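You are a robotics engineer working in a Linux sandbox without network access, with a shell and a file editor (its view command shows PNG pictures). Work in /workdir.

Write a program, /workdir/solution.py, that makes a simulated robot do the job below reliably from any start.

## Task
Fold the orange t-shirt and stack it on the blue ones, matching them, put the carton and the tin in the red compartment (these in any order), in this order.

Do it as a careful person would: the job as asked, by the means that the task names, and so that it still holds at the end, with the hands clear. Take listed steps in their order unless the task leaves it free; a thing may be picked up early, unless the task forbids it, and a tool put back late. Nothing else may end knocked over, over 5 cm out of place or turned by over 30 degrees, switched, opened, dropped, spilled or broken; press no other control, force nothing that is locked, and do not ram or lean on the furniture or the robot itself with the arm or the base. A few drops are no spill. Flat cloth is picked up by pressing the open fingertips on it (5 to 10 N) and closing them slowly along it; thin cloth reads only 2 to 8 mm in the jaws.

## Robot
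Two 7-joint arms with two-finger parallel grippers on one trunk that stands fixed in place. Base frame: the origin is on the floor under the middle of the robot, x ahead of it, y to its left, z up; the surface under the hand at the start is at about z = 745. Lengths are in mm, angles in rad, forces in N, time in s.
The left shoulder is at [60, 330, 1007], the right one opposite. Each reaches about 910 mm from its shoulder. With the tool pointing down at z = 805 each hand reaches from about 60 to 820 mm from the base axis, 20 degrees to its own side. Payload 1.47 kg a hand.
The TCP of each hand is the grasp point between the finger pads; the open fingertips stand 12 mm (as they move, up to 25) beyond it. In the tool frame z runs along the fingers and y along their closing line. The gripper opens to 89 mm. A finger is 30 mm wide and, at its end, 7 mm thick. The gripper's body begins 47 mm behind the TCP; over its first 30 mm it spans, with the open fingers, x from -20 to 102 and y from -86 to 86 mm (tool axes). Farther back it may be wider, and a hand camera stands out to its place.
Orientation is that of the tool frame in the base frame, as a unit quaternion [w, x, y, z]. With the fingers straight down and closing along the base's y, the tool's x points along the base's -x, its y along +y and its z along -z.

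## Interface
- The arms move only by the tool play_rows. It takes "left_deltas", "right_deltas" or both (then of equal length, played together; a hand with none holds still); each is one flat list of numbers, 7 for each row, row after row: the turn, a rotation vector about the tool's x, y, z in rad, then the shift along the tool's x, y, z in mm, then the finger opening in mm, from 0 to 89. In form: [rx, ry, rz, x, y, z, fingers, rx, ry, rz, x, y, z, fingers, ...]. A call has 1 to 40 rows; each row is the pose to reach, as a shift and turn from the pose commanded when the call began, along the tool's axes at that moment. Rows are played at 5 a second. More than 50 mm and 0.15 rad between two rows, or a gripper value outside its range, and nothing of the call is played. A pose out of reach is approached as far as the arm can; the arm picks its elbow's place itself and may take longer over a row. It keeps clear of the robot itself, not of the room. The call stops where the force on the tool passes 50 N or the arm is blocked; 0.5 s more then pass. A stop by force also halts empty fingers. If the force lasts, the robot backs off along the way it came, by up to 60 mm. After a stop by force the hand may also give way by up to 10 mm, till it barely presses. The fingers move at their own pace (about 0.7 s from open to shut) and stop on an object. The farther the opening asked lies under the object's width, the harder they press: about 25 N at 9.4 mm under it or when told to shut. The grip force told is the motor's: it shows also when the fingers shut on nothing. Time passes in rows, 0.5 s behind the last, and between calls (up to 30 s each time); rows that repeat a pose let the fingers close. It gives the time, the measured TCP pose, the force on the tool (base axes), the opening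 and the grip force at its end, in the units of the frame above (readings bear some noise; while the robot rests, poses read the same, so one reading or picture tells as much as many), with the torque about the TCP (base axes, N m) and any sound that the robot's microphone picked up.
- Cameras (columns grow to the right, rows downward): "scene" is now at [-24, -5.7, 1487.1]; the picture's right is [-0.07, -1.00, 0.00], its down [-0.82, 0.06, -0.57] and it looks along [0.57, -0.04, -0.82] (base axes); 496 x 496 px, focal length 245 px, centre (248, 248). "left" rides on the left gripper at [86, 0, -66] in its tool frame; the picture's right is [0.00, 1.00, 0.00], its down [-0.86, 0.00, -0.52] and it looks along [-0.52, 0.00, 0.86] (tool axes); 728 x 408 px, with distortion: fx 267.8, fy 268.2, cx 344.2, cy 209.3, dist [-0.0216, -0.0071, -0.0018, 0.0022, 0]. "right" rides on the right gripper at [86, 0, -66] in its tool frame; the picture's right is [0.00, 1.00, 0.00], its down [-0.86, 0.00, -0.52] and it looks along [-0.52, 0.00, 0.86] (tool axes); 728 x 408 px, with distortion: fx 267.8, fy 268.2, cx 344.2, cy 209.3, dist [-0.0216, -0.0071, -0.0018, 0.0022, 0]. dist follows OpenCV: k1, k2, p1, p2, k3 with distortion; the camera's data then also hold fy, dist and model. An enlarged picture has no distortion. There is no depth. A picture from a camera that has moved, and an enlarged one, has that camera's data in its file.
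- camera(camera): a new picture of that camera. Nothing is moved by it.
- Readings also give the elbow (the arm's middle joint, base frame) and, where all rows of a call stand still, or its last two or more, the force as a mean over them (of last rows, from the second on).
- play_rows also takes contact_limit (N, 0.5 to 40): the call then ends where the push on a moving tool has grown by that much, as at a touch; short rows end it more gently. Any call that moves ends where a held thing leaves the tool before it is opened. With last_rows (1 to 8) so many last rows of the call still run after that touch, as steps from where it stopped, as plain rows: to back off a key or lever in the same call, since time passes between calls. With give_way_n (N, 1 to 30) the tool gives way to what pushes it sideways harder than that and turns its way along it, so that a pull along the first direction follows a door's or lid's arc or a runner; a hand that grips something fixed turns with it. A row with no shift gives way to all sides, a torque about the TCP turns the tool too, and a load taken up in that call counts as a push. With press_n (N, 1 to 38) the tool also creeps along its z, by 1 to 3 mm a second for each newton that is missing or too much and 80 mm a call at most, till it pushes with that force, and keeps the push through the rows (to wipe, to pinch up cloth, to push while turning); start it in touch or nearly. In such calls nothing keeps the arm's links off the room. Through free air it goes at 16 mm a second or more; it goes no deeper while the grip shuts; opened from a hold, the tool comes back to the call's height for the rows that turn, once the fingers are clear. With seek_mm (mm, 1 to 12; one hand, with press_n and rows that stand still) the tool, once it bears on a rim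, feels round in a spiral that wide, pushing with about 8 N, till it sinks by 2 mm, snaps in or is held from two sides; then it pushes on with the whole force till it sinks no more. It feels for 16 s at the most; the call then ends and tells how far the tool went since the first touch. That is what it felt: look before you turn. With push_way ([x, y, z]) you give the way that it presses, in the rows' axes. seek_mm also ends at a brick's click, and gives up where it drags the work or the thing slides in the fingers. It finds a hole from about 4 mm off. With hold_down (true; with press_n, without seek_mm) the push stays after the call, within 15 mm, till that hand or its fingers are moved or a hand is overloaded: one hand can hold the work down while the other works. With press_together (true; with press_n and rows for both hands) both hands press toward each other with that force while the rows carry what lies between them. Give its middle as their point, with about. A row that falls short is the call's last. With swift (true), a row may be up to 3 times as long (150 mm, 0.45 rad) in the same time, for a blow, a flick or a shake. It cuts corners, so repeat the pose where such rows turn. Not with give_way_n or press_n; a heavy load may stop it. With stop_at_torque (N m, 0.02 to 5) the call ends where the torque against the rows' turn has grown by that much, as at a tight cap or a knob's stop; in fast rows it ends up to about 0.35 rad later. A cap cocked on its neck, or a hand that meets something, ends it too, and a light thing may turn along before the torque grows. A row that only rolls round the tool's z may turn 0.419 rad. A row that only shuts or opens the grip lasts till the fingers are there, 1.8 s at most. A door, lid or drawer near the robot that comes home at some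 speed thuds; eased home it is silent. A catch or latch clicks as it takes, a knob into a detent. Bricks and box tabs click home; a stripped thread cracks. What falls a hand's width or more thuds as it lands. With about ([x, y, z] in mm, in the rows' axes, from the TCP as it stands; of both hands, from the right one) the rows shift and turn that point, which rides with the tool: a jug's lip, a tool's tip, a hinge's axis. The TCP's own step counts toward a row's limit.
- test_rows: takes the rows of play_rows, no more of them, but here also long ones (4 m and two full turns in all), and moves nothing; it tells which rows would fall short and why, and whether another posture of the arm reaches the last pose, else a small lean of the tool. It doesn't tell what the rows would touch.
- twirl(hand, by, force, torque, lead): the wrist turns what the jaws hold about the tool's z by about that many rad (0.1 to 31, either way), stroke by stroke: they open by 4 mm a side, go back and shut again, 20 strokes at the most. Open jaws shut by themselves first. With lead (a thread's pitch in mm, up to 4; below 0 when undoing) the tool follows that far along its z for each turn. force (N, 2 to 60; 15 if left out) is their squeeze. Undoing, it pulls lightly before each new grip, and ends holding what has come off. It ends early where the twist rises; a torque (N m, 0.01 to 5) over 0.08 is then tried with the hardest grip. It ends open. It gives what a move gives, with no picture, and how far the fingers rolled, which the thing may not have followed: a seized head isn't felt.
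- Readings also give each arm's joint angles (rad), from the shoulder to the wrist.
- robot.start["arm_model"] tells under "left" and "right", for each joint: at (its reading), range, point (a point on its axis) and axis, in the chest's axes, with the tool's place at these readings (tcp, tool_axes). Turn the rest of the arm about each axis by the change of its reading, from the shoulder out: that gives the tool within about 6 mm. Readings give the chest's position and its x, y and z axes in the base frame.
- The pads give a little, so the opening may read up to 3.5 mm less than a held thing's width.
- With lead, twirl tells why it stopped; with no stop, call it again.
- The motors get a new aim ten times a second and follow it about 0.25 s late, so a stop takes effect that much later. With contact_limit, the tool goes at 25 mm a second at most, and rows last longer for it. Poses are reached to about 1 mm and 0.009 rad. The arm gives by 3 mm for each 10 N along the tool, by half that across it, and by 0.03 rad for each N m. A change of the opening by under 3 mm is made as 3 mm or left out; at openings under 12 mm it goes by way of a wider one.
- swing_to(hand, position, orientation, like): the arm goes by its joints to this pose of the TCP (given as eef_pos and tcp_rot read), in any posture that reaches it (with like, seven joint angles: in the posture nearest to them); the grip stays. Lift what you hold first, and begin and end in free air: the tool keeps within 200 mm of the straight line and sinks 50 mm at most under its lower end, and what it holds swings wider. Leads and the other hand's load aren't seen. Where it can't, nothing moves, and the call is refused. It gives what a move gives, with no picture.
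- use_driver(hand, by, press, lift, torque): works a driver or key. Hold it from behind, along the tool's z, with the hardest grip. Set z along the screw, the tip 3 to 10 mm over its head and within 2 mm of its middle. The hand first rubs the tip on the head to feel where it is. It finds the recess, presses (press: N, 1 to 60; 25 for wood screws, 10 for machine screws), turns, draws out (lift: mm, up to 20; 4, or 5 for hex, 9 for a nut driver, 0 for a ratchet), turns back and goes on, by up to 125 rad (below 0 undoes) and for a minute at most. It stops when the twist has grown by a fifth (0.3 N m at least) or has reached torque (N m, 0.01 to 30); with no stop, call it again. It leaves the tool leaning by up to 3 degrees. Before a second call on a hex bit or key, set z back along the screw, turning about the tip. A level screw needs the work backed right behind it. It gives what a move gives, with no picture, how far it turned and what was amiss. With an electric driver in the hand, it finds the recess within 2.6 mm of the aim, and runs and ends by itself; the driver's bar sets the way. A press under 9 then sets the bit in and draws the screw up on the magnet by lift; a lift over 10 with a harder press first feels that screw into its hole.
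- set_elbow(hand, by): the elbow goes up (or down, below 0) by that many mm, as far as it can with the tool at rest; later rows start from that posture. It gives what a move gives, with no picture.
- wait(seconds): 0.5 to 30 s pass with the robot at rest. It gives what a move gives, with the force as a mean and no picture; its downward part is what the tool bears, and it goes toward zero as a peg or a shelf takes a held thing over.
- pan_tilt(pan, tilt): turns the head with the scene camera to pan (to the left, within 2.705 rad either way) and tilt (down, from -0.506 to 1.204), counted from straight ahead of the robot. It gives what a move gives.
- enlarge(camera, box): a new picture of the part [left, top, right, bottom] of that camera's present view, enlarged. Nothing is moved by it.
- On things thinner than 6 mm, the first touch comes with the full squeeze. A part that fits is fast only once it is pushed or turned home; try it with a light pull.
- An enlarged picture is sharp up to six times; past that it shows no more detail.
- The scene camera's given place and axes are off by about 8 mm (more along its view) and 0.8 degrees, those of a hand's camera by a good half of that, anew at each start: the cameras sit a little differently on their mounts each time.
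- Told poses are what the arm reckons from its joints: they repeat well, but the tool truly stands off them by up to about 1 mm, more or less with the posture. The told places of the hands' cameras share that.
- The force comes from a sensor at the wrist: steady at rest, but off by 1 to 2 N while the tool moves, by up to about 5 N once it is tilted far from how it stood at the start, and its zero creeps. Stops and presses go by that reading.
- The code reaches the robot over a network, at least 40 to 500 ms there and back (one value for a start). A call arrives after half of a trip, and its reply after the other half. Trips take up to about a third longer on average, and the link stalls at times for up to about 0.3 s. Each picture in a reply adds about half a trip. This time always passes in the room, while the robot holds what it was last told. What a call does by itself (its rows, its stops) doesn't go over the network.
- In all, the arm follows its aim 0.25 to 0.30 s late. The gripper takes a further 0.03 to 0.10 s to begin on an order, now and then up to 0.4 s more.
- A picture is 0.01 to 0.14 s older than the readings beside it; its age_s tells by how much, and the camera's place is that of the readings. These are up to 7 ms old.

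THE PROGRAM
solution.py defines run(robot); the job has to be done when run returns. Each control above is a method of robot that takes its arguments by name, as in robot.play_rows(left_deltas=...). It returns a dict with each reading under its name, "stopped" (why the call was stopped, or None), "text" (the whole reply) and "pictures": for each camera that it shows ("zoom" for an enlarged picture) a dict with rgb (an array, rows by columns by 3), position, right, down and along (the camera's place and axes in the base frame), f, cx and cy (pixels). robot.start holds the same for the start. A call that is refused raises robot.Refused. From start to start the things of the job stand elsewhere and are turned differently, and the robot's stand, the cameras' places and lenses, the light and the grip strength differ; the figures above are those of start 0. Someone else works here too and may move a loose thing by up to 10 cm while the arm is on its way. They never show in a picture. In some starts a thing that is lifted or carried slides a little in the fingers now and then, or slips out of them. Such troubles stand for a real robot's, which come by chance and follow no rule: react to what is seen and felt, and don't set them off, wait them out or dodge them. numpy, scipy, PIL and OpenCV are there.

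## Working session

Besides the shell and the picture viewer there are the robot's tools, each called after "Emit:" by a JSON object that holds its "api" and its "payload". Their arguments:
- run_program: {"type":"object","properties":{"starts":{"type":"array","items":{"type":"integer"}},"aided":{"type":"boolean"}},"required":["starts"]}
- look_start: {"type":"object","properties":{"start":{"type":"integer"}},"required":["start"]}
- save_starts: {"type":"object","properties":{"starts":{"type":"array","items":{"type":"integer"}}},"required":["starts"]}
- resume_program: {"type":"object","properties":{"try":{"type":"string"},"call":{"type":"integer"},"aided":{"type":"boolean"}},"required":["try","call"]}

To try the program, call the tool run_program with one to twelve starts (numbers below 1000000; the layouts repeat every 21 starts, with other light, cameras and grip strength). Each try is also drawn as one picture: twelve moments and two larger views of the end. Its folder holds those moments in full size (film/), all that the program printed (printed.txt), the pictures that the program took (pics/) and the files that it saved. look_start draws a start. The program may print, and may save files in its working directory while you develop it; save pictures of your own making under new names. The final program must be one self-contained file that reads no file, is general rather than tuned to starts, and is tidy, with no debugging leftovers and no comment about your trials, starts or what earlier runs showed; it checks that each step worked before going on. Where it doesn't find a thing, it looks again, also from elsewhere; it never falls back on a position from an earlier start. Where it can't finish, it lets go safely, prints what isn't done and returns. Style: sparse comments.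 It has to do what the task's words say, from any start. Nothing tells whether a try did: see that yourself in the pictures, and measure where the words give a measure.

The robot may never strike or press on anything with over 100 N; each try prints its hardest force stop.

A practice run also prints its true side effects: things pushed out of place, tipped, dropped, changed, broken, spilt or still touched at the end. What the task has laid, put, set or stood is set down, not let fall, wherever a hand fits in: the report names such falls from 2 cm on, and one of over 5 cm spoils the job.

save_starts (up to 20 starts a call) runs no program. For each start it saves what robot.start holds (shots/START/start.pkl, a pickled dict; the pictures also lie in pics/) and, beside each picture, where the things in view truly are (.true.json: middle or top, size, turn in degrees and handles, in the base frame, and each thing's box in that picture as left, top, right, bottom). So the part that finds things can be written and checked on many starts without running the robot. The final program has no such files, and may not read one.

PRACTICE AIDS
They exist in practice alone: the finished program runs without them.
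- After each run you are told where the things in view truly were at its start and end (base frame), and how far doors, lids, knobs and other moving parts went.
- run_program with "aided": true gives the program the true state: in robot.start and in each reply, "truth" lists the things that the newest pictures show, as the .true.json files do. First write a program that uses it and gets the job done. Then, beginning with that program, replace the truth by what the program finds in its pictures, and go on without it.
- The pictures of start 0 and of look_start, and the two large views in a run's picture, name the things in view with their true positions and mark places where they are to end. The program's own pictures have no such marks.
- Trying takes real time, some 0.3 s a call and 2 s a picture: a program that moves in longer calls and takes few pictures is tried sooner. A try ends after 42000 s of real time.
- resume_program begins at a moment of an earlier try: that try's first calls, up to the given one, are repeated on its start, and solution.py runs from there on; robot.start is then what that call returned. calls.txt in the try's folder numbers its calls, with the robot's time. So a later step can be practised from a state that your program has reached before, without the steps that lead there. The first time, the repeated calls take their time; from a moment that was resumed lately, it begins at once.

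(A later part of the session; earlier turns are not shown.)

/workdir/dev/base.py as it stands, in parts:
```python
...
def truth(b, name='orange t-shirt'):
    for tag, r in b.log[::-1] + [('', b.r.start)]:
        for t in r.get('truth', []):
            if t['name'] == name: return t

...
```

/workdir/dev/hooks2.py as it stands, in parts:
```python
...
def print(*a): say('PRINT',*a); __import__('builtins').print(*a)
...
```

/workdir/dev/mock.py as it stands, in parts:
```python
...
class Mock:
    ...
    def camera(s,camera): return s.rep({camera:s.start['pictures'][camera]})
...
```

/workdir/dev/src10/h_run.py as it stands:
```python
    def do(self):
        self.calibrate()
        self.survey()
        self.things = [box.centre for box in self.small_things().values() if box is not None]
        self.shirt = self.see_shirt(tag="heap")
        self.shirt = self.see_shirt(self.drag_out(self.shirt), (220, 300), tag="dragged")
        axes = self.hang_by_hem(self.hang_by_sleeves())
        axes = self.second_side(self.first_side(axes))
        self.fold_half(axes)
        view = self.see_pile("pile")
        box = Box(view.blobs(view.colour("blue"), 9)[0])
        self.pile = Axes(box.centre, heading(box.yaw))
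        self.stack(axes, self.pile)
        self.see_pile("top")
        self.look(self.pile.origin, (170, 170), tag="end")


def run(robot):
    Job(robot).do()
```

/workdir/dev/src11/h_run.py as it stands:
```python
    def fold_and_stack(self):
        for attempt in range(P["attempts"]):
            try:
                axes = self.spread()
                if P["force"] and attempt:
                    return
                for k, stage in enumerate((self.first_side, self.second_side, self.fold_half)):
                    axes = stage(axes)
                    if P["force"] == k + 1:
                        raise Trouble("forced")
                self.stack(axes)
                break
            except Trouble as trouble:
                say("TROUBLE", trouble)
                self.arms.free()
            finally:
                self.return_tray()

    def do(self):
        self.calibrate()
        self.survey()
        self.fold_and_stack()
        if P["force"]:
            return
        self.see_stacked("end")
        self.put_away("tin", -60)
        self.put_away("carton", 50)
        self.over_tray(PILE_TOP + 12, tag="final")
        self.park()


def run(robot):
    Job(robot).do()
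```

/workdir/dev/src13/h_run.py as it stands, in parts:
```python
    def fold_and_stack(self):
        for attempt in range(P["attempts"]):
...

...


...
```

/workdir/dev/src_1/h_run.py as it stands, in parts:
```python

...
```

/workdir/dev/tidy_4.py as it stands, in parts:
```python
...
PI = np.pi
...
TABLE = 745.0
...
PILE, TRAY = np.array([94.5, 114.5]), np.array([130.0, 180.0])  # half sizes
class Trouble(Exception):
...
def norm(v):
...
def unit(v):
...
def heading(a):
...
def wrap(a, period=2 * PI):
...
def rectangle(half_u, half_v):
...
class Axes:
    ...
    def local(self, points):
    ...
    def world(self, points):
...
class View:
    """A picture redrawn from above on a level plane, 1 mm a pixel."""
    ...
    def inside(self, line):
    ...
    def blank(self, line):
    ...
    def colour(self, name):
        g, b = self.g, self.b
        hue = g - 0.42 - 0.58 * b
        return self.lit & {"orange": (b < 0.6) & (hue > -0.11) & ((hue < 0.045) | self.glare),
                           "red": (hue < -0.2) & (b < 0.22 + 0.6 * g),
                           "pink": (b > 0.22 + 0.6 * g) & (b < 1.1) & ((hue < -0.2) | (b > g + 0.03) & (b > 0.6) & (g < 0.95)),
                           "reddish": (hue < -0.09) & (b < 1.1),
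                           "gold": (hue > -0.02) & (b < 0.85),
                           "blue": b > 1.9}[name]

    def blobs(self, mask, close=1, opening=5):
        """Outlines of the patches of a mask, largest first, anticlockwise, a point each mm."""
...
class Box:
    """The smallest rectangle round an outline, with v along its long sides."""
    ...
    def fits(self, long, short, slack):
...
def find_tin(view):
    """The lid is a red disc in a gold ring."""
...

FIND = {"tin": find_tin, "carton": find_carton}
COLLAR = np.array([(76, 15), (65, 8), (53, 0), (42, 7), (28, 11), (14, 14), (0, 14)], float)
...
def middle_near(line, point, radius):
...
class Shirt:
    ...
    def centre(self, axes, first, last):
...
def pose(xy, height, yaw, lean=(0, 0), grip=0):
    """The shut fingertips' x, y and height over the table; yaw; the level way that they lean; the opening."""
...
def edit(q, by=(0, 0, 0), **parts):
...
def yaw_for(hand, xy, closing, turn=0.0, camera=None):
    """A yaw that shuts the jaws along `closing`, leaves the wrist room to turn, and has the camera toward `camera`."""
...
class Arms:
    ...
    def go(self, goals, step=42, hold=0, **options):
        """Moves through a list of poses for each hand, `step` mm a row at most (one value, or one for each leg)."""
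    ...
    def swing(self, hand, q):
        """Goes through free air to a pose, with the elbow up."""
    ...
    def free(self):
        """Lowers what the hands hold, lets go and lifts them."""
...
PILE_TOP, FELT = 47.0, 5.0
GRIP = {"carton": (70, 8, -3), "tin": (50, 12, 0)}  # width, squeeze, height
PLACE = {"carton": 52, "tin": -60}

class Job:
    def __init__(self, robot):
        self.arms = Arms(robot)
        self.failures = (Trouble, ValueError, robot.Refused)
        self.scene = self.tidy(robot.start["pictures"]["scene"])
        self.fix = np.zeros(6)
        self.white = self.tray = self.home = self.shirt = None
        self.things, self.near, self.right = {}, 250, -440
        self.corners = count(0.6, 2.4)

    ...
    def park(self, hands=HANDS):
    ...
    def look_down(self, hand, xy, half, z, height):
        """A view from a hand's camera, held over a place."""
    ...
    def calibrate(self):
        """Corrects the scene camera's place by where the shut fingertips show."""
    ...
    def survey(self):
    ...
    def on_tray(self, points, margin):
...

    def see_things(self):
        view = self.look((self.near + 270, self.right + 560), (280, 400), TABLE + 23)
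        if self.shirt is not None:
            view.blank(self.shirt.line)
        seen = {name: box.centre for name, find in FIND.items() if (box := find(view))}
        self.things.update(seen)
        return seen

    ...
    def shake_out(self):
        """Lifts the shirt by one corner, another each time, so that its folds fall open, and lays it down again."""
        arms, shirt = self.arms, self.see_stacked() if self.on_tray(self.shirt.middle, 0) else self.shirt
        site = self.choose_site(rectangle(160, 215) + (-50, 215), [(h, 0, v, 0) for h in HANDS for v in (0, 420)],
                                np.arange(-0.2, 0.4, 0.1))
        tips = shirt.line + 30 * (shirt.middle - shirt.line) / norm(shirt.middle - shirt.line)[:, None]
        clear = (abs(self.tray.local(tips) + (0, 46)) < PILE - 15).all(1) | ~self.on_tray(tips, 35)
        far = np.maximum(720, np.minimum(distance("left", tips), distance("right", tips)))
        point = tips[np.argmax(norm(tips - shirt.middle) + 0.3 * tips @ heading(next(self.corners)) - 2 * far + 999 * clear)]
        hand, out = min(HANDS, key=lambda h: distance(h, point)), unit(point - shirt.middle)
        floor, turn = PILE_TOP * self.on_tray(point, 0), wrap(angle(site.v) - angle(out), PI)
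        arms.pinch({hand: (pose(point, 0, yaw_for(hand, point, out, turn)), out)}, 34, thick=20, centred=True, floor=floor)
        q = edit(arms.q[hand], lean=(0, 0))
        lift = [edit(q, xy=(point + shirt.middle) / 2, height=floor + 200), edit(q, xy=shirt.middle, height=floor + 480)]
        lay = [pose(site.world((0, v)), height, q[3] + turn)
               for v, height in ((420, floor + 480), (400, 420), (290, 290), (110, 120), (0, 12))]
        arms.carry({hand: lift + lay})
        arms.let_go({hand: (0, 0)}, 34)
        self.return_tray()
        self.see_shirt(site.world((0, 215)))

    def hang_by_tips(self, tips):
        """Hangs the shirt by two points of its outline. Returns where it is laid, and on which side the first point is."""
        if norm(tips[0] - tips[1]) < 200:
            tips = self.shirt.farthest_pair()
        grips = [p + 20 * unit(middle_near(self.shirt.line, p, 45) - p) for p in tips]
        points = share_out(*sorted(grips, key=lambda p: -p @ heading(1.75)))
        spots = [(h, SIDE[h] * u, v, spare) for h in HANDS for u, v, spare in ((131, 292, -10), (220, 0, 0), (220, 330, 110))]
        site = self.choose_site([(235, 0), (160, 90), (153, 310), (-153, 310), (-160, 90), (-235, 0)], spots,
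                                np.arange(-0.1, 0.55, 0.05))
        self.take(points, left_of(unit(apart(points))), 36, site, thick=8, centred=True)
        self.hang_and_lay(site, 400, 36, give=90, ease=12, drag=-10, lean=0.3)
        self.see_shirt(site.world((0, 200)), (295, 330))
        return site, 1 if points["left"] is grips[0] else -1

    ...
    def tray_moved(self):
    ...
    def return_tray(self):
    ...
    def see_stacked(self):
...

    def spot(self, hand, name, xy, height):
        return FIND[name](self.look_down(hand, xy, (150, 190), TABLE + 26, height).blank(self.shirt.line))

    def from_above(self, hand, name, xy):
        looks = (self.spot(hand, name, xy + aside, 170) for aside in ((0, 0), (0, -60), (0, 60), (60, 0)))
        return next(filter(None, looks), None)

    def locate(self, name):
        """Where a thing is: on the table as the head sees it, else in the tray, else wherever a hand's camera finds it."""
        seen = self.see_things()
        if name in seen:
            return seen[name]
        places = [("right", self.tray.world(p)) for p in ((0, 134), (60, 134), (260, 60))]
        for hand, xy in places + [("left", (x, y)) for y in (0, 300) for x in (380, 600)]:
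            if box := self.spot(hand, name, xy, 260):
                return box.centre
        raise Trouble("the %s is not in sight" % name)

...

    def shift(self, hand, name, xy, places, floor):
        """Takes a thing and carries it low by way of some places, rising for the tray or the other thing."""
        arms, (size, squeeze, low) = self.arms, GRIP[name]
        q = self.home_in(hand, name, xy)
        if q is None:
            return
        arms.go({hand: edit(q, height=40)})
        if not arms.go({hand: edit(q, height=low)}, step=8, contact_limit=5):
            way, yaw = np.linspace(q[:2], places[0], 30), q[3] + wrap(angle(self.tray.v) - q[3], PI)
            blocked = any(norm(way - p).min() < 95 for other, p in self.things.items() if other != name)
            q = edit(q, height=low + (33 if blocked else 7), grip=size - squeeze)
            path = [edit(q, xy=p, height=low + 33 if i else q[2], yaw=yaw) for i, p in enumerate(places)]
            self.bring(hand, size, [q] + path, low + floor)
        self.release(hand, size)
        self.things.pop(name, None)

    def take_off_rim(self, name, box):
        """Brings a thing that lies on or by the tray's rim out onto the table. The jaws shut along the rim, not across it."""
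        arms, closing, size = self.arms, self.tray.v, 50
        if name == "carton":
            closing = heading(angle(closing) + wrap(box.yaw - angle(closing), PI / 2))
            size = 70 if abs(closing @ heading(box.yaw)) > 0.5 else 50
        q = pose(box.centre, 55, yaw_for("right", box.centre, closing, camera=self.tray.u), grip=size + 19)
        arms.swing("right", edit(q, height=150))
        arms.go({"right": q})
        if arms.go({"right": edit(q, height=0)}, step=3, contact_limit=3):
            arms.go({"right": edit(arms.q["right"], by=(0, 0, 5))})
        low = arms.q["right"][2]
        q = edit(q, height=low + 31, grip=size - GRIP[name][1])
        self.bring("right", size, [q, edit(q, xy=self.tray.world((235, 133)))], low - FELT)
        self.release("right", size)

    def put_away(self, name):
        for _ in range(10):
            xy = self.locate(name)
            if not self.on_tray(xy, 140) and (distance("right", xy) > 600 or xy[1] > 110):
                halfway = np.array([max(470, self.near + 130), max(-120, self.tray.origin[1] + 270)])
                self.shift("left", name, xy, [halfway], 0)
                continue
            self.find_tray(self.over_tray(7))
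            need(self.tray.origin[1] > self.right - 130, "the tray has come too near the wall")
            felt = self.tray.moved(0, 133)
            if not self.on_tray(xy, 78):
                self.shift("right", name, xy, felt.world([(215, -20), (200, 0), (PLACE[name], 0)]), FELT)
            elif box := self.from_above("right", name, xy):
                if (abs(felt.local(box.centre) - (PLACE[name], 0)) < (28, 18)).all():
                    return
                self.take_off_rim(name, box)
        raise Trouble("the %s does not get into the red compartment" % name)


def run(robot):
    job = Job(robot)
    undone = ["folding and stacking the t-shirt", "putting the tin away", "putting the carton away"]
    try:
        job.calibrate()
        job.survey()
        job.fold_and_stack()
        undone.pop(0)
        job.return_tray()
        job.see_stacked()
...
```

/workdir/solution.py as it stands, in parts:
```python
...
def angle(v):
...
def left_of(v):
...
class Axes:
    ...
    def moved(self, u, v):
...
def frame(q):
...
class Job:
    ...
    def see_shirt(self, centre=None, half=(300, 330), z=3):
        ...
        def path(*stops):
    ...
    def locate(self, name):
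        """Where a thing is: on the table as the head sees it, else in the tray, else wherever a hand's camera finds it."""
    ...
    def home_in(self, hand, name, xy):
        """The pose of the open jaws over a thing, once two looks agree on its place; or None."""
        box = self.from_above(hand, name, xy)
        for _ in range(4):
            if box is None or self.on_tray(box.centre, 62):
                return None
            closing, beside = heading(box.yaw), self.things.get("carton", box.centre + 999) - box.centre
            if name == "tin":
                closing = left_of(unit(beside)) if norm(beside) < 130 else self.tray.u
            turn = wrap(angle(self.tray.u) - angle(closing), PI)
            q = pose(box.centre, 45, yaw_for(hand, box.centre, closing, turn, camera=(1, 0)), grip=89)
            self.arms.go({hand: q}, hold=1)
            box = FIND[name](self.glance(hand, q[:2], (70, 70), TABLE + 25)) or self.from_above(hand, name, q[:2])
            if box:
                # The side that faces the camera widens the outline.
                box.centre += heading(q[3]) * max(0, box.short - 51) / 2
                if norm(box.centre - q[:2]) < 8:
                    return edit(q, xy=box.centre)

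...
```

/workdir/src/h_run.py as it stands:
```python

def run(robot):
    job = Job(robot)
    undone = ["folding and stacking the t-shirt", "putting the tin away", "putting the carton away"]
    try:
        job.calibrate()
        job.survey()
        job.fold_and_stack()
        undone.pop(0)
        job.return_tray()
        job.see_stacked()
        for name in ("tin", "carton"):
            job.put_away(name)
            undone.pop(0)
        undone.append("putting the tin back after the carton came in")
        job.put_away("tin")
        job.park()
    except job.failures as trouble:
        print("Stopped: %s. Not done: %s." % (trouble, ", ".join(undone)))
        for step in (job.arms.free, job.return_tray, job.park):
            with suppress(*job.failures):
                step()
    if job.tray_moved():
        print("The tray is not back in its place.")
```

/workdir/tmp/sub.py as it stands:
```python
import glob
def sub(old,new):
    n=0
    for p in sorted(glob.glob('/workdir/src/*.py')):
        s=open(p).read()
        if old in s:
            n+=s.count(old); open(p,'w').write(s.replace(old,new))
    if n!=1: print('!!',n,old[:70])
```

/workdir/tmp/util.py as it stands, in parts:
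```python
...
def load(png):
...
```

View /workdir/tmp/b.png

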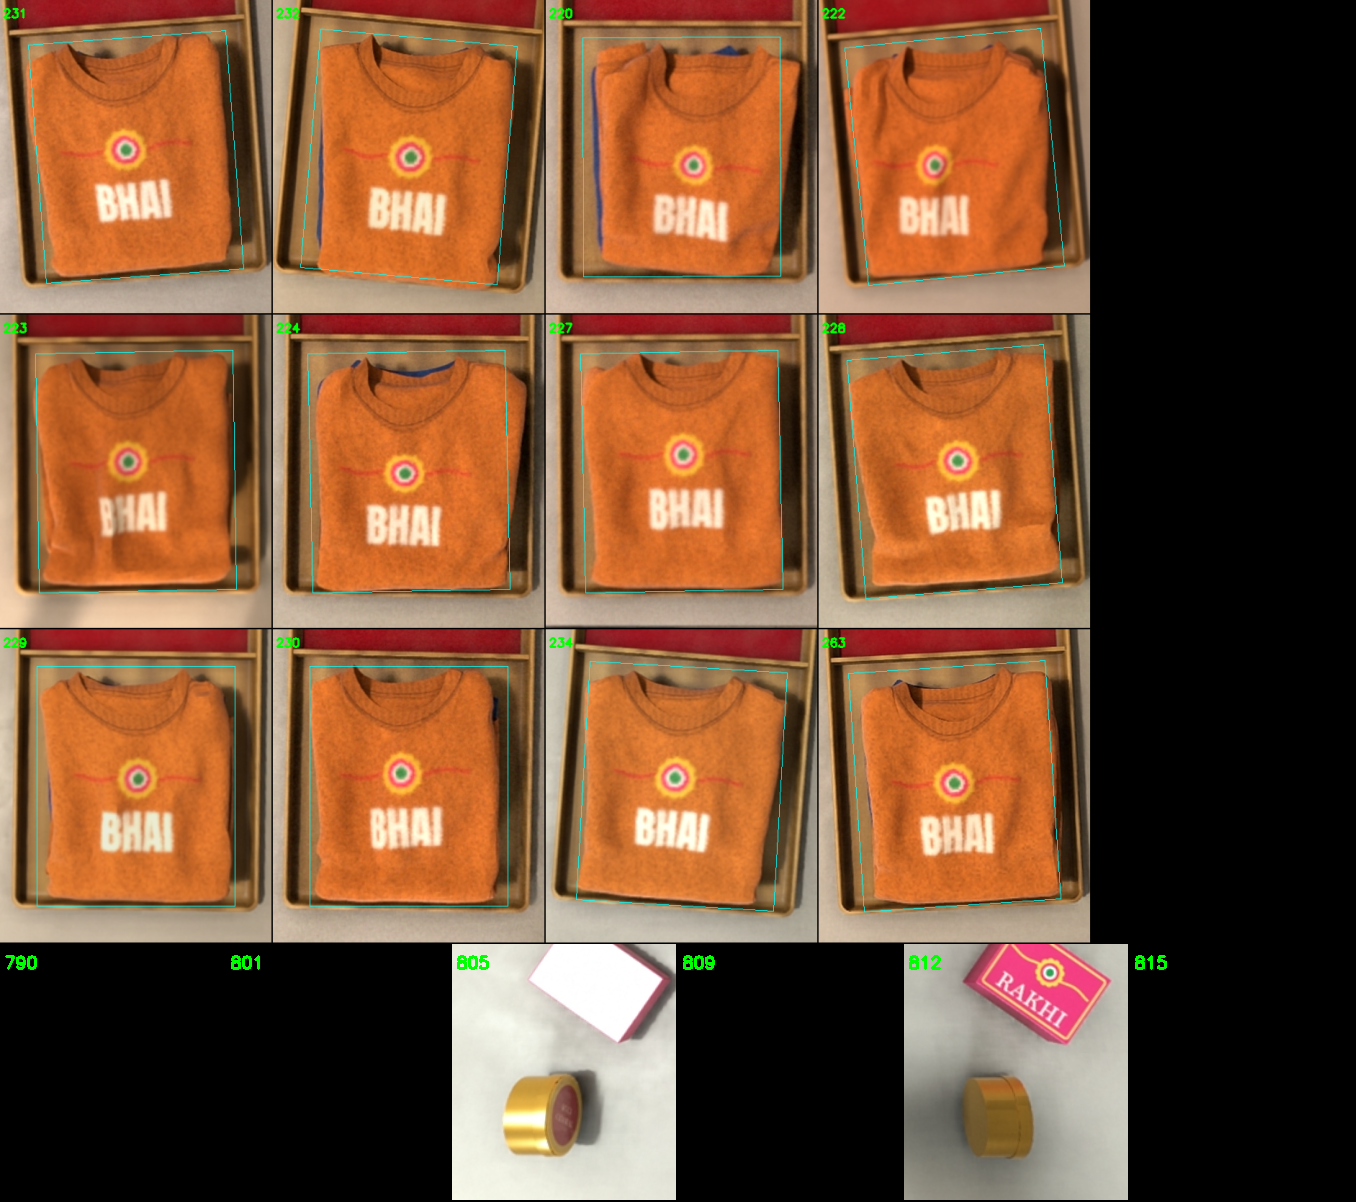

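View /workdir/tmp/a.png

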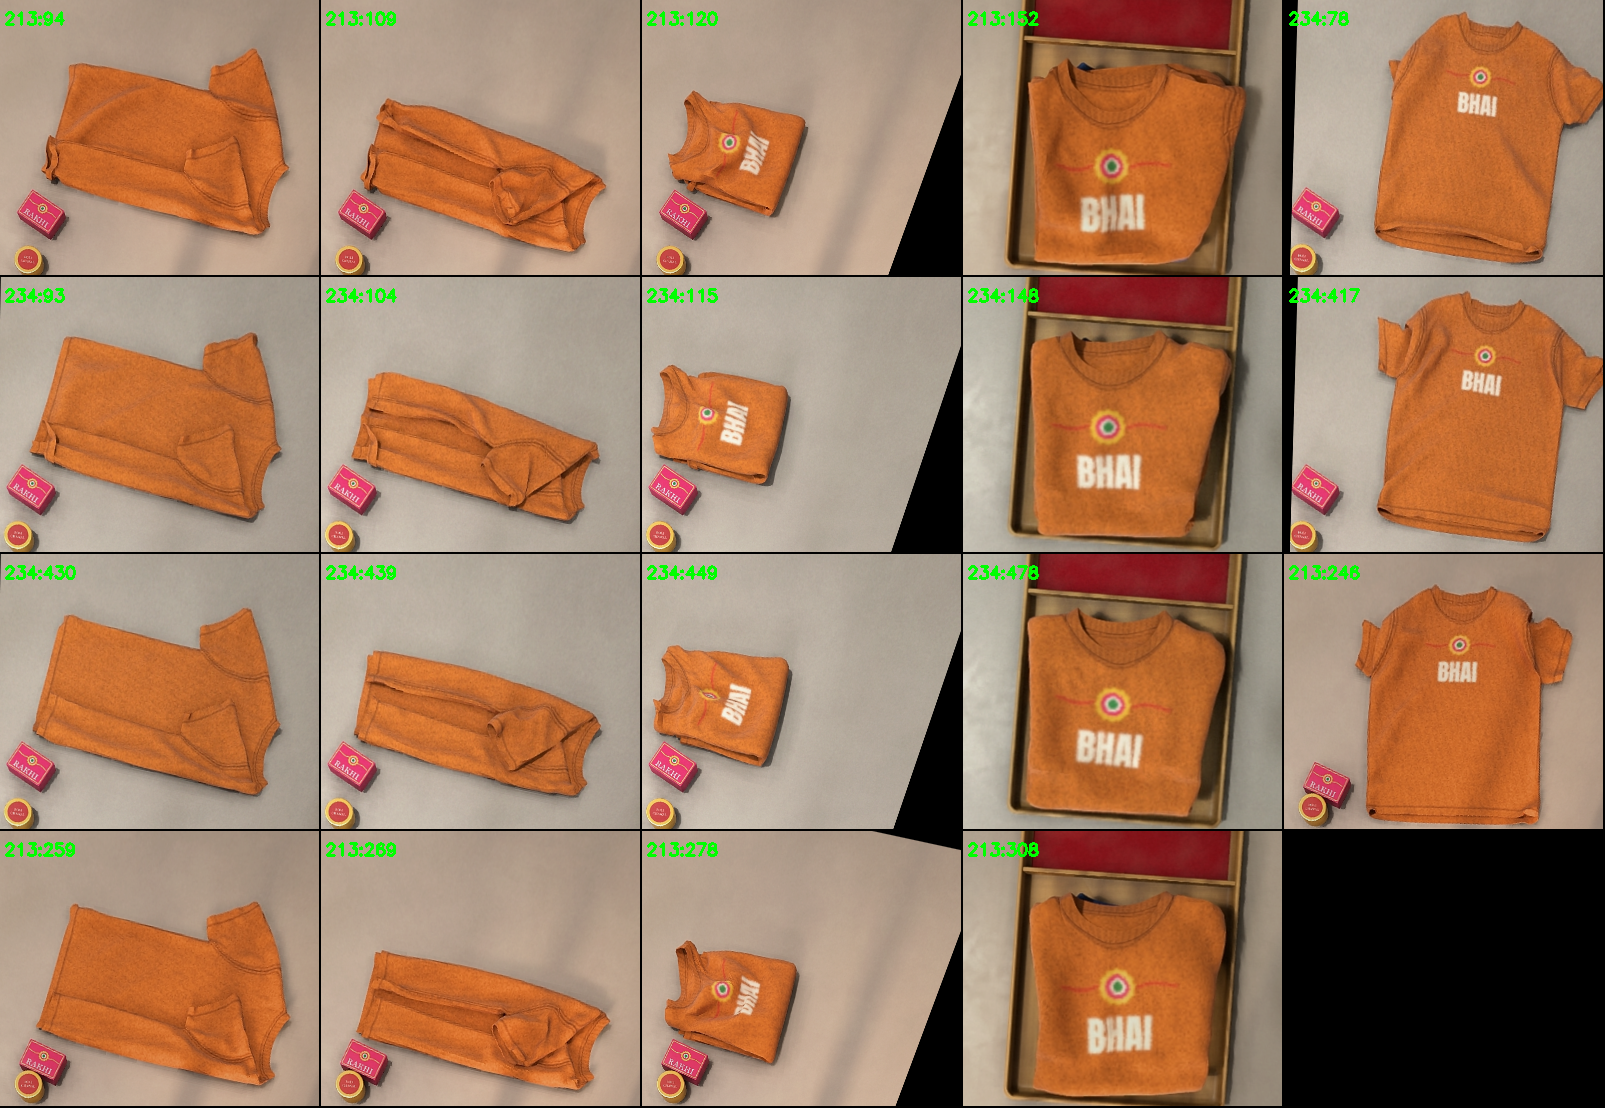

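```bash
cd /workdir/tmp && python - <<'E'
from sub import sub
sub('''                           "gold": (hue > -0.02) & (b < 0.85),
''','''                           "gold": (hue > -0.02) & (b < 0.85),
                           "deep gold": (hue > -0.02) & (b < 0.55),
''')
sub('''FIND = {"tin": find_tin, "carton": find_carton}''','''def find_tin_on_edge(view):
    for line in view.blobs(view.colour("deep gold"), 15):
        box = Box(line)
        if box.fits(53, 36, 17):
            return box


FIND = {"tin": find_tin, "carton": find_carton}''')
sub('''PLACE = {"carton": 52, "tin": -60}''','''PLACE = {"carton": 52, "tin": 60}  # from the compartment's middle''')
sub('''        self.things, self.near, self.right = {}, 250, -440''','''        self.things, self.put, self.near, self.right = {}, {}, 250, -440''')
sub('''    def see_things(self):''','''    def by_thing(self, points):
        return np.any([norm(points - thing) < 70 for thing in self.things.values()], axis=0)

    def see_things(self):''')
sub('''        clear = (abs(self.tray.local(tips) + (0, 46)) < PILE - 15).all(1) | ~self.on_tray(tips, 35)''',
'''        clear = (abs(self.tray.local(tips) + (0, 46)) < PILE - 15).all(1) | ~(self.on_tray(tips, 35) | self.by_thing(tips))''')
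sub('''    def hang_by_tips(self, tips):''','''    def grip_behind(self, tip):
        """A point a little inside a tip of the outline; farther in where the carton or the tin is near."""
        points = tip + np.arange(20, 90, 5)[:, None] * unit(middle_near(self.shirt.line, tip, 45) - tip)
        return points[np.argmin(self.by_thing(points))]

    def hang_by_tips(self, tips):''')
sub('''        grips = [p + 20 * unit(middle_near(self.shirt.line, p, 45) - p) for p in tips]''','''        grips = [self.grip_behind(p) for p in tips]''')
sub('''    def spot(self, hand, name, xy, height):
        return FIND[name](self.look_down(hand, xy, (150, 190), TABLE + 26, height).blank(self.shirt.line))

    def from_above(self, hand, name, xy):
        looks = (self.spot(hand, name, xy + aside, 170) for aside in ((0, 0), (0, -60), (0, 60), (60, 0)))
        return next(filter(None, looks), None)
''','''    def close_view(self, hand, xy, height=170):
        return self.look_down(hand, xy, (150, 190), TABLE + 26, height).blank(self.shirt.line)

    def from_above(self, hand, name, xy):
        looks = (FIND[name](self.close_view(hand, xy + aside)) for aside in ((0, 0), (0, -60), (0, 60), (60, 0)))
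        return next(filter(None, looks), None)

    def tip_back(self, hand, box):
        """Tips a tin that stands on its edge onto its bottom, by a push at the top of its lid."""
        for _ in range(2):
            box = box and find_tin_on_edge(self.close_view(hand, box.centre))
        if box and box.short < 36:
            xy, way = box.centre, heading(wrap(box.yaw + PI / 2, PI))
            view = self.close_view(hand, xy + 100 * way)
            if (view.colour("reddish") & view.inside(xy + rectangle(22, 22))).sum() < 60:
                way = -way
            start, end = (pose(xy + out * way, 41, yaw_for(hand, xy, way)) for out in (38, -16))
            self.arms.swing(hand, edit(start, height=150))
            self.arms.go({hand: [edit(start, height=100), start, end, edit(end, height=170)]}, step=(12, 20, 5, 40))
''')
sub('''            if box := self.spot(hand, name, xy, 260):
                return box.centre
''','''            view = self.close_view(hand, xy, 260)
            box = FIND[name](view)
            if not box and name == "tin" and (edge := find_tin_on_edge(view)) and not self.on_tray(edge.centre, 40):
                self.tip_back(hand, edge)
                box = self.from_above(hand, name, edge.centre)
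            if box:
                return box.centre
''')
sub('''    def shift(self, hand, name, xy, places, floor):''','''    def shift(self, hand, name, xy, places, floor, rise=33):''')
sub('''height=low + 33 if i else q[2], yaw=yaw)''','''height=low + rise if i else q[2], yaw=yaw)''')
sub('''        """Brings a thing that lies on or by the tray's rim out onto the table. The jaws shut along the rim, not across it."""
        arms, closing, size = self.arms, self.tray.v, 50
''','''        """Brings a thing that lies badly in or by the tray out onto the table. The jaws shut along the nearest rim."""
        arms, size = self.arms, 50
        closing = self.tray.u if abs(self.tray.local(box.centre)[0]) < 75 else self.tray.v
''')
sub('''def take_off_rim(self''','''def take_out(self''')
sub('''yaw_for("right", box.centre, closing, camera=self.tray.u), grip=size + 19)''','''yaw_for("right", box.centre, closing, camera=(1, 1)), grip=size + 19)''')
sub('''    def put_away(self, name):
        for _ in range(10):''','''    def put_away(self, name):
        """Puts a thing in the half of the red compartment that the other leaves free."""
        self.put.pop(name, None)
        other = sum(self.put.values())
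        place = PLACE[name] * (1 if other < 0 else -1)
        for _ in range(10):''')
sub('''felt.world([(215, -20), (200, 0), (PLACE[name], 0)]), FELT)''','''felt.world([(215, -20), (200, 0), (place, 0)]), FELT, 42 if other > 0 else 33)''')
sub('''                if (abs(felt.local(box.centre) - (PLACE[name], 0)) < (28, 18)).all():
                    return
                self.take_off_rim(name, box)
''','''                u, v = felt.local(box.centre)
                if abs(v) < 18 and abs(u) + GRIP[name][0] / 2 < 127 and abs(u - other) > (58 if other else 36):
                    self.put[name] = u
                    return
                self.take_out(name, box)
''')
sub('''        raise Trouble("the %s does not get into the red compartment" % name)
''','''        raise Trouble("the %s does not get into the red compartment" % name)

    def put_both_away(self):
        """The tin is seen to twice, since the carton may have shifted it."""
        self.see_stacked()
        for name in ("tin", "carton", "tin"):
            try:
                self.put_away(name)
            except self.failures as trouble:
                print("Leaving the %s:" % name, trouble)
                self.arms.free()
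''')
open('../src/h_run.py','w').write('''

def run(robot):
    job, stacked = Job(robot), False
    try:
        job.calibrate()
        job.survey()
        job.fold_and_stack()
        stacked = True
        job.return_tray()
        job.put_both_away()
        job.park()
    except job.failures as trouble:
        print("Stopped:", trouble)
        for step in (job.arms.free, job.return_tray, job.park):
            with suppress(*job.failures):
                step()
    if not stacked:
        print("Not done: folding and stacking the t-shirt.")
    for name in sorted(GRIP.keys() - job.put.keys()):
        print("Not done: putting the %s in the red compartment." % name)
    if job.tray_moved():
        print("Not done: putting the tray back in its place.")
''')
E
cd .. && cat src/*.py > tmp/new.py && diff dev/tidy_4.py tmp/new.py | grep -c . ; awk 'length>130' tmp/new.py; tail -48 tmp/new.py | head -28; cd tmp; python - <<'E'
import glob,numpy as np,new as S
from util import *
for n in (805,812):
    c=load(f'../runs/025_start234/pics/{n}_zoom.png'); v=S.View(c,c['position'][:2],(150,190),771); b=S.find_tin_on_edge(v)
    print(n,b and (b.centre.round(),round(b.long),round(b.short),round(np.degrees(b.yaw))),S.find_tin(v),(v.colour('reddish')&v.inside(np.array([296,154])+S.rectangle(22,22))).sum())
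# false finds in views without a tipped tin
k=0;bad=[]
for p in sorted(glob.glob('../runs/02[35]_start*/pics/*_zoom.png')):
    c=json.load(open(p[:-4]+'.json'))
    if not 1000<c['position'][2]<1130 or '234' in p.split('/')[2]: continue
    c=load(p); v=S.View(c,c['position'][:2],(150,190),771)
    if S.find_tin(v): continue
    k+=1; b=S.find_tin_on_edge(v)
    if b: bad.append((p.split('/')[2],p[-12:-9],b.centre.round().tolist(),round(b.long),round(b.short)))
print(k,bad)
E
```

```text
152
                self.shift("left", name, xy, [halfway], 0)
                continue
            self.find_tray(self.over_tray(7))
            need(self.tray.origin[1] > self.right - 130, "the tray has come too near the wall")
            felt = self.tray.moved(0, 133)
            if not self.on_tray(xy, 78):
                self.shift("right", name, xy, felt.world([(215, -20), (200, 0), (place, 0)]), FELT, 42 if other > 0 else 33)
            elif box := self.from_above("right", name, xy):
                u, v = felt.local(box.centre)
                if abs(v) < 18 and abs(u) + GRIP[name][0] / 2 < 127 and abs(u - other) > (58 if other else 36):
                    self.put[name] = u
                    return
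                self.take_out(name, box)
        raise Trouble("the %s does not get into the red compartment" % name)

    def put_both_away(self):
        """The tin is seen to twice, since the carton may have shifted it."""
        self.see_stacked()
        for name in ("tin", "carton", "tin"):
            try:
                self.put_away(name)
            except self.failures as trouble:
                print("Leaving the %s:" % name, trouble)
                self.arms.free()



def run(robot):
805 (array([294., 153.]), 48, 45, -4) None 388
812 (array([292., 152.]), 47, 41, 1) None 0
44 []
```

```bash
cd /workdir && python - <<'E'
s=open('src/h_run.py').read(); open('src/h_run.py','w').write(s[1:])
E
cat > dev/stage.py <<'E'

class Wrap:
    def __init__(s, r):
        s.r = r; s.start = {**r.start, **r.camera(camera="scene")}; s.Refused = r.Refused; s.truth = {}
    def __getattr__(s, n):
        def f(**a):
            rep = getattr(s.r, n)(**a)
            for t in rep.get("truth") or []:
                s.truth[t["name"]] = t
            if rep.get("stopped") or rep.get("sound"):
                print("  ", n, str(rep.get("stopped"))[:70], rep.get("sound") or "")
            return rep
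        return f
    def tell(s, label):
        s.camera(camera="scene"); s.camera(camera="right")
        print(label, [(n, s.truth[n].get("centre") or s.truth[n].get("top"), s.truth[n].get("tilt")) for n in ("tin", "carton", "red compartment") if n in s.truth])

def stage(robot):
    w = Wrap(robot); job = Job(w); job.arms.free(); job.calibrate(); job.survey(); job.see_shirt()
    return w, job

def stand_on_edge(job, hand, at, c):
    arms = job.arms; xy = job.locate("tin")
    q = job.home_in(hand, "tin", xy)
    arms.go({hand: edit(q, height=0)}, step=8); q = edit(q, height=0, grip=38)
    arms.go({hand: q}, hold=5)
    yaw = q[3] + wrap(angle(-c) - q[3])
    yaw = yaw_for(hand, at, left_of(c), camera=c)
    up = pose(at, 60, yaw, grip=38)
    arms.go({hand: [edit(q, height=60), up, edit(up, lean=1.22 * c, height=45)]}, step=25)
    arms.go({hand: edit(arms.q[hand], height=8)}, step=3, contact_limit=3)
    o = edit(arms.q[hand], grip=80); back = -frame(o)[:, 2]
    arms.go({hand: [o, o, o, o, edit(o, by=70 * back), edit(o, by=70 * back + (0, 0, 100)), edit(o, height=200, lean=(0, 0))]}, step=20)
    job.things.pop("tin", None)
E
cat > dev/s1.py <<'E'

def run(robot):
    w, job = stage(robot)
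    for at, a in (((560, -20), -0.6), ((440, -130), -1.75)):
        stand_on_edge(job, "left", np.array(at, float), heading(a)); job.park(); w.tell("staged")
        try: print("located", job.locate("tin"))
        except Trouble as e: print(e)
        job.park(); w.tell("after")
    felt = job.tray.moved(0, 133)
    job.shift("right", "tin", job.locate("tin"), felt.world([(215, -20), (200, 0), (8, -10)]), FELT); job.park(); w.tell("tin in middle")
    job.put_away("tin"); job.park(); w.tell("tin put")
    job.shift("left", "carton", job.locate("carton"), [np.array([470., -120])], 0)
    job.shift("right", "carton", job.locate("carton"), felt.world([(215, -20), (200, 0), (40, -36)]), FELT); job.park(); w.tell("carton on divider")
    job.put_away("carton"); job.put_away("tin"); job.park(); w.tell("end"); print(job.put)
E
cat src/*.py dev/stage.py dev/s1.py > solution.py && python -m py_compile solution.py
```

```text
(no output)
```

Emit:
{"api": "resume_program", "payload": {"try": "025_start224", "call": 1, "aided": true}}

```text
start 224: the program crashed; ended at 112 s after 56 calls; force stops 0; side effects: none; picture: runs/027_start224/film.png
truly, at the start (base frame, mm): orange t-shirt middle [713.0, 245.0, 777.0], its own corners (two of the hem, then the upper outer ends) [[633.0, 248.0, 746.0], [707.0, 249.0, 746.0], [753.0, 142.0, 746.0], [665.0, 327.0, 746.0]], the middle of its top edge [794.0, 214.0, 750.0], 20% lying open; carton middle [460.0, 168.0, 757.0], turned 36.0 degrees; red compartment top [614.0, -529.0, 750.0], turned -89.0 degrees; tin middle [350.0, 233.0, 758.0], turned -106.0 degrees
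truly, at the end (base frame, mm): orange t-shirt middle [713.0, 245.0, 777.0], its own corners (two of the hem, then the upper outer ends) [[633.0, 248.0, 746.0], [707.0, 249.0, 746.0], [753.0, 142.0, 746.0], [665.0, 327.0, 746.0]], the middle of its top edge [794.0, 214.0, 750.0], 20% lying open; carton middle [460.0, 168.0, 757.0], turned 36.0 degrees; red compartment top [614.0, -529.0, 750.0], turned -89.0 degrees; tin middle [547.0, -5.0, 770.0], turned -123.0 degrees; folded blue t-shirt middle [434.0, -532.0, 781.0], turned -89.0 degrees; gift tray middle [480.0, -531.0, 756.0], turned -89.0 degrees; folded blue t-shirt middle [440.0, -532.0, 760.0], turned -89.0 degrees
   play_rows stopped in row 10 (left hand): the force on the tool changed by as muc 
staged [('tin', [547.0, -5.0, 770.0], 87), ('carton', [460.0, 168.0, 757.0], 0), ('red compartment', [614.0, -529.0, 750.0], None)]
located [538.39916992  -1.24515152]
after [('tin', [547.0, -5.0, 770.0], 87), ('carton', [460.0, 168.0, 757.0], 0), ('red compartment', [614.0, -529.0, 750.0], None)]
Traceback (most recent call last):
  File "solution.py", line 1289, in run
    stand_on_edge(job, "left", np.array(at, float), heading(a)); job.park(); w.tell("staged")
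    ~~~~~~~~~~~~~^^^^^^^^^^^^^^^^^^^^^^^^^^^^^^^^^^^^^^^^^^^^^^
  File "solution.py", line 1275, in stand_on_edge
    arms.go({hand: edit(q, height=0)}, step=8); q = edit(q, height=0, grip=38)
                   ~~~~^^^^^^^^^^^^^
  File "solution.py", line 385, in edit
    q = q.copy()
        ^^^^^^
AttributeError: 'NoneType' object has no attribute 'copy'
```

```bash
cd /workdir/tmp && python - <<'E'
from sub import sub
sub('''    def tip_back(self, hand, box):
        """Tips a tin that stands on its edge onto its bottom, by a push at the top of its lid."""
        for _ in range(2):
            box = box and find_tin_on_edge(self.close_view(hand, box.centre))
        if box and box.short < 36:
            xy, way = box.centre, heading(wrap(box.yaw + PI / 2, PI))
''','''    def tip_back(self, hand, xy):
        """If the tin stands on its edge, tips it onto its bottom by a push at the top of its lid."""
        box = find_tin_on_edge(self.close_view(hand, xy))
        box = box and find_tin_on_edge(self.close_view(hand, box.centre))
        if box and box.short < 36 and not self.on_tray(box.centre, 50):
            xy, way = box.centre, heading(wrap(box.yaw + PI / 2, PI))
''')
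sub('''            box = FIND[name](view)
            if not box and name == "tin" and (edge := find_tin_on_edge(view)) and not self.on_tray(edge.centre, 40):
                self.tip_back(hand, edge)
                box = self.from_above(hand, name, edge.centre)
            if box:
                return box.centre
''','''            if box := FIND[name](view) or name == "tin" and find_tin_on_edge(view):
                return box.centre
''')
sub('''        box = self.from_above(hand, name, xy)
        for _ in range(4):
''','''        box = self.from_above(hand, name, xy)
        if box is None and name == "tin":
            self.tip_back(hand, xy)
        for _ in range(4):
''')
E
cd .. && python - <<'E'
s=open('dev/s1.py').read()
s=s.replace('''        try: print("located", job.locate("tin"))
''','''        try: xy = job.locate("tin"); print("located", xy, job.home_in("right" if a > -1 else "left", "tin", xy))
''')
open('dev/s1.py','w').write(s)
E
cat src/*.py dev/stage.py dev/s1.py > solution.py && python -m py_compile solution.py
```

```text
(no output)
```

Emit:
{"api": "resume_program", "payload": {"try": "025_start224", "call": 1, "aided": true}}

```text
start 224: the program crashed; ended at 197 s after 108 calls; force stops 0; side effects: none; picture: runs/028_start224/film.png
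truly, at the start (base frame, mm): orange t-shirt middle [713.0, 245.0, 777.0], its own corners (two of the hem, then the upper outer ends) [[633.0, 248.0, 746.0], [707.0, 249.0, 746.0], [753.0, 142.0, 746.0], [665.0, 327.0, 746.0]], the middle of its top edge [794.0, 214.0, 750.0], 20% lying open; carton middle [460.0, 168.0, 757.0], turned 36.0 degrees; red compartment top [614.0, -529.0, 750.0], turned -89.0 degrees; tin middle [350.0, 233.0, 758.0], turned -106.0 degrees
truly, at the end (base frame, mm): orange t-shirt middle [713.0, 245.0, 777.0], its own corners (two of the hem, then the upper outer ends) [[633.0, 248.0, 746.0], [707.0, 249.0, 746.0], [753.0, 142.0, 746.0], [665.0, 327.0, 746.0]], the middle of its top edge [794.0, 214.0, 750.0], 20% lying open; carton middle [460.0, 168.0, 757.0], turned 36.0 degrees; red compartment top [614.0, -529.0, 750.0], turned -89.0 degrees; tin middle [507.0, 6.0, 758.0], turned -72.0 degrees; folded blue t-shirt middle [434.0, -532.0, 781.0], turned -89.0 degrees; gift tray middle [480.0, -531.0, 756.0], turned -89.0 degrees; folded blue t-shirt middle [440.0, -532.0, 760.0], turned -89.0 degrees
   play_rows stopped in row 11 (left hand): the arm was blocked (forearm on somethi 
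staged [('tin', [507.0, 6.0, 758.0], 180), ('carton', [460.0, 168.0, 757.0], 0), ('red compartment', [614.0, -529.0, 750.0], None)]
located [508.50006104   2.47820473] None
after [('tin', [507.0, 6.0, 758.0], 180), ('carton', [460.0, 168.0, 757.0], 0), ('red compartment', [614.0, -529.0, 750.0], None)]
Traceback (most recent call last):
  File "solution.py", line 1287, in run
    stand_on_edge(job, "left", np.array(at, float), heading(a)); job.park(); w.tell("staged")
    ~~~~~~~~~~~~~^^^^^^^^^^^^^^^^^^^^^^^^^^^^^^^^^^^^^^^^^^^^^^
  File "solution.py", line 1273, in stand_on_edge
    arms.go({hand: edit(q, height=0)}, step=8); q = edit(q, height=0, grip=38)
                   ~~~~^^^^^^^^^^^^^
  File "solution.py", line 385, in edit
    q = q.copy()
        ^^^^^^
AttributeError: 'NoneType' object has no attribute 'copy'
```

```bash
cd /workdir && python - <<'E'
s=open('dev/stage.py').read()
i=s.index('def stand_on_edge')
s=s[:i]+'''def stand_on_edge(job, hand, at, c):
    arms = job.arms
    job.shift(hand, "tin", job.locate("tin"), [at], 0)
    xy = job.home_in(hand, "tin", at)[:2]
    yaw = yaw_for(hand, at, left_of(c), camera=c)
    q = pose(xy - 3 * c, 3, yaw, -0.28 * c, grip=80)
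    arms.go({hand: [edit(q, height=60), edit(q, height=30), q]}, step=(30, 20, 8)); q = edit(q, grip=38)
    arms.go({hand: q}, hold=5)
    arms.go({hand: [edit(q, height=50), edit(q, lean=0.98 * c, height=40)]}, step=25)
    arms.go({hand: edit(arms.q[hand], height=8)}, step=3, contact_limit=2)
    o = edit(arms.q[hand], grip=80); back = -frame(o)[:, 2]
    arms.go({hand: [o, o, o, o, edit(o, by=70 * back), edit(o, by=70 * back + (0, 0, 100)), edit(o, height=200, lean=(0, 0))]}, step=20)
    job.things.pop("tin", None)
'''
open('dev/stage.py','w').write(s)
s=open('dev/s1.py').read().replace('(((560, -20), -0.6), ((440, -130), -1.75))','(((560, -20), -0.6), ((440, -100), -1.4))')
open('dev/s1.py','w').write(s)
E
cat src/*.py dev/stage.py dev/s1.py > solution.py && python -m py_compile solution.py
```

```text
(no output)
```

Emit:
{"api": "resume_program", "payload": {"try": "025_start224", "call": 1, "aided": true}}

```text
start 224: the program ran to its end; ended at 559 s after 303 calls; force stops 0; side effects: none; picture: runs/029_start224/film.png
truly, at the start (base frame, mm): orange t-shirt middle [713.0, 245.0, 777.0], its own corners (two of the hem, then the upper outer ends) [[633.0, 248.0, 746.0], [707.0, 249.0, 746.0], [753.0, 142.0, 746.0], [665.0, 327.0, 746.0]], the middle of its top edge [794.0, 214.0, 750.0], 20% lying open; carton middle [460.0, 168.0, 757.0], turned 36.0 degrees; red compartment top [614.0, -529.0, 750.0], turned -89.0 degrees; tin middle [350.0, 233.0, 758.0], turned -106.0 degrees
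truly, at the end (base frame, mm): orange t-shirt middle [713.0, 245.0, 777.0], its own corners (two of the hem, then the upper outer ends) [[633.0, 248.0, 746.0], [707.0, 249.0, 746.0], [753.0, 142.0, 746.0], [665.0, 327.0, 746.0]], the middle of its top edge [794.0, 214.0, 750.0], 20% lying open; carton middle [613.0, -585.0, 762.0], turned 91.0 degrees; red compartment top [614.0, -529.0, 750.0], turned -89.0 degrees; tin middle [616.0, -443.0, 763.0], turned -58.0 degrees; folded blue t-shirt middle [424.0, -532.0, 781.0], turned -88.0 degrees; gift tray middle [480.0, -531.0, 756.0], turned -89.0 degrees; folded blue t-shirt middle [437.0, -532.0, 760.0], turned -89.0 degrees
   play_rows stopped in row 10 (left hand): the force on the tool changed by as muc 
   play_rows stopped in row 8 (left hand): the force on the tool changed by as much 
staged [('tin', [547.0, -9.0, 770.0], 87), ('carton', [460.0, 168.0, 757.0], 0), ('red compartment', [614.0, -529.0, 750.0], None)]
located [538.97747803  -5.13269424] None
after [('tin', [575.0, -30.0, 758.0], 0), ('carton', [460.0, 168.0, 757.0], 0), ('red compartment', [614.0, -529.0, 750.0], None)]
   play_rows stopped in row 4 (left hand): the force on the tool changed by as much 
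   play_rows stopped in row 8 (left hand): the force on the tool changed by as much 
staged [('tin', [432.0, -85.0, 770.0], 87), ('carton', [460.0, 168.0, 757.0], 0), ('red compartment', [614.0, -529.0, 750.0], None)]
located [432.89550781 -95.12684631] None
after [('tin', [438.0, -122.0, 770.0], 87), ('carton', [460.0, 168.0, 757.0], 0), ('red compartment', [614.0, -529.0, 750.0], None)]
tin in middle [('tin', [443.0, -156.0, 758.0], 0), ('carton', [460.0, 168.0, 757.0], 0), ('red compartment', [614.0, -529.0, 750.0], None)]
   play_rows stopped in row 18 (right hand): the held thing left the tool; the comm 
tin put [('tin', [613.0, -444.0, 763.0], 0), ('carton', [460.0, 168.0, 757.0], 0), ('red compartment', [614.0, -529.0, 750.0], None)]
   play_rows stopped in row 4 (left hand): the force on the tool changed by as much 
   play_rows stopped in row 3 (right hand): the force on the tool changed by as muc 
   play_rows stopped in row 2 (right hand): the force on the tool changed by as muc 
   play_rows stopped in row 5 (right hand): the force on the tool changed by as muc 
   play_rows stopped in row 3 (right hand): the force on the tool changed by as muc 
carton on divider [('tin', [616.0, -443.0, 763.0], 0), ('carton', [566.0, -489.0, 778.0], 24), ('red compartment', [614.0, -529.0, 750.0], None)]
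   play_rows stopped in row 19 (right hand): the force on the tool changed by as mu 
   play_rows stopped in row 11 (right hand): the force on the tool changed by as mu 
   play_rows stopped in row 11 (right hand): the force on the tool changed by as mu 
end [('tin', [616.0, -443.0, 763.0], 0), ('carton', [613.0, -585.0, 762.0], 0), ('red compartment', [614.0, -529.0, 750.0], None)]
{'carton': np.float64(-54.048983047699664), 'tin': np.float64(86.82576149876839)}
```

```bash
cd /workdir/tmp && python - <<'E'
from sub import sub
sub('''            start, end = (pose(xy + out * way, 41, yaw_for(hand, xy, way)) for out in (38, -16))
            self.arms.swing(hand, edit(start, height=150))
            self.arms.go({hand: [edit(start, height=100), start, end, edit(end, height=170)]}, step=(12, 20, 5, 40))
''','''            path = [pose(xy + out * way, height, yaw_for(hand, xy, way))
                    for out, height in ((38, 150), (38, 90), (38, 18), (26, 18), (-4, 46), (-18, 47), (-18, 170))]
            self.arms.swing(hand, path[0])
            self.arms.go({hand: path[1:]}, step=(12, 20, 6, 5, 5, 40))
''')
sub("by a push at the top of its lid.","by a rising push on its lid.")
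E
cd .. && cat > dev/s1.py <<'E'

def run(robot):
    w, job = stage(robot)
    for at, a, hand in (((440, -100), -1.4, "left"), ((560, -20), -0.6, "left"), ((470, -90), -1.1, "right")):
        stand_on_edge(job, "left", np.array(at, float), heading(a)); job.park(); w.tell("staged")
        xy = job.locate("tin"); print("located", xy, job.home_in(hand, "tin", xy))
        job.park(); w.tell("after")
    felt = job.tray.moved(0, 133)
    job.shift("right", "tin", job.locate("tin"), felt.world([(215, -20), (200, 0), (8, -10)]), FELT); job.park(); w.tell("tin in middle")
    job.put_away("tin"); job.park(); w.tell("tin put")
    job.put_away("carton"); job.put_away("tin"); job.park(); w.tell("end"); print(job.put)
E
cat src/*.py dev/stage.py dev/s1.py > solution.py && python -m py_compile solution.py
```

```text
(no output)
```

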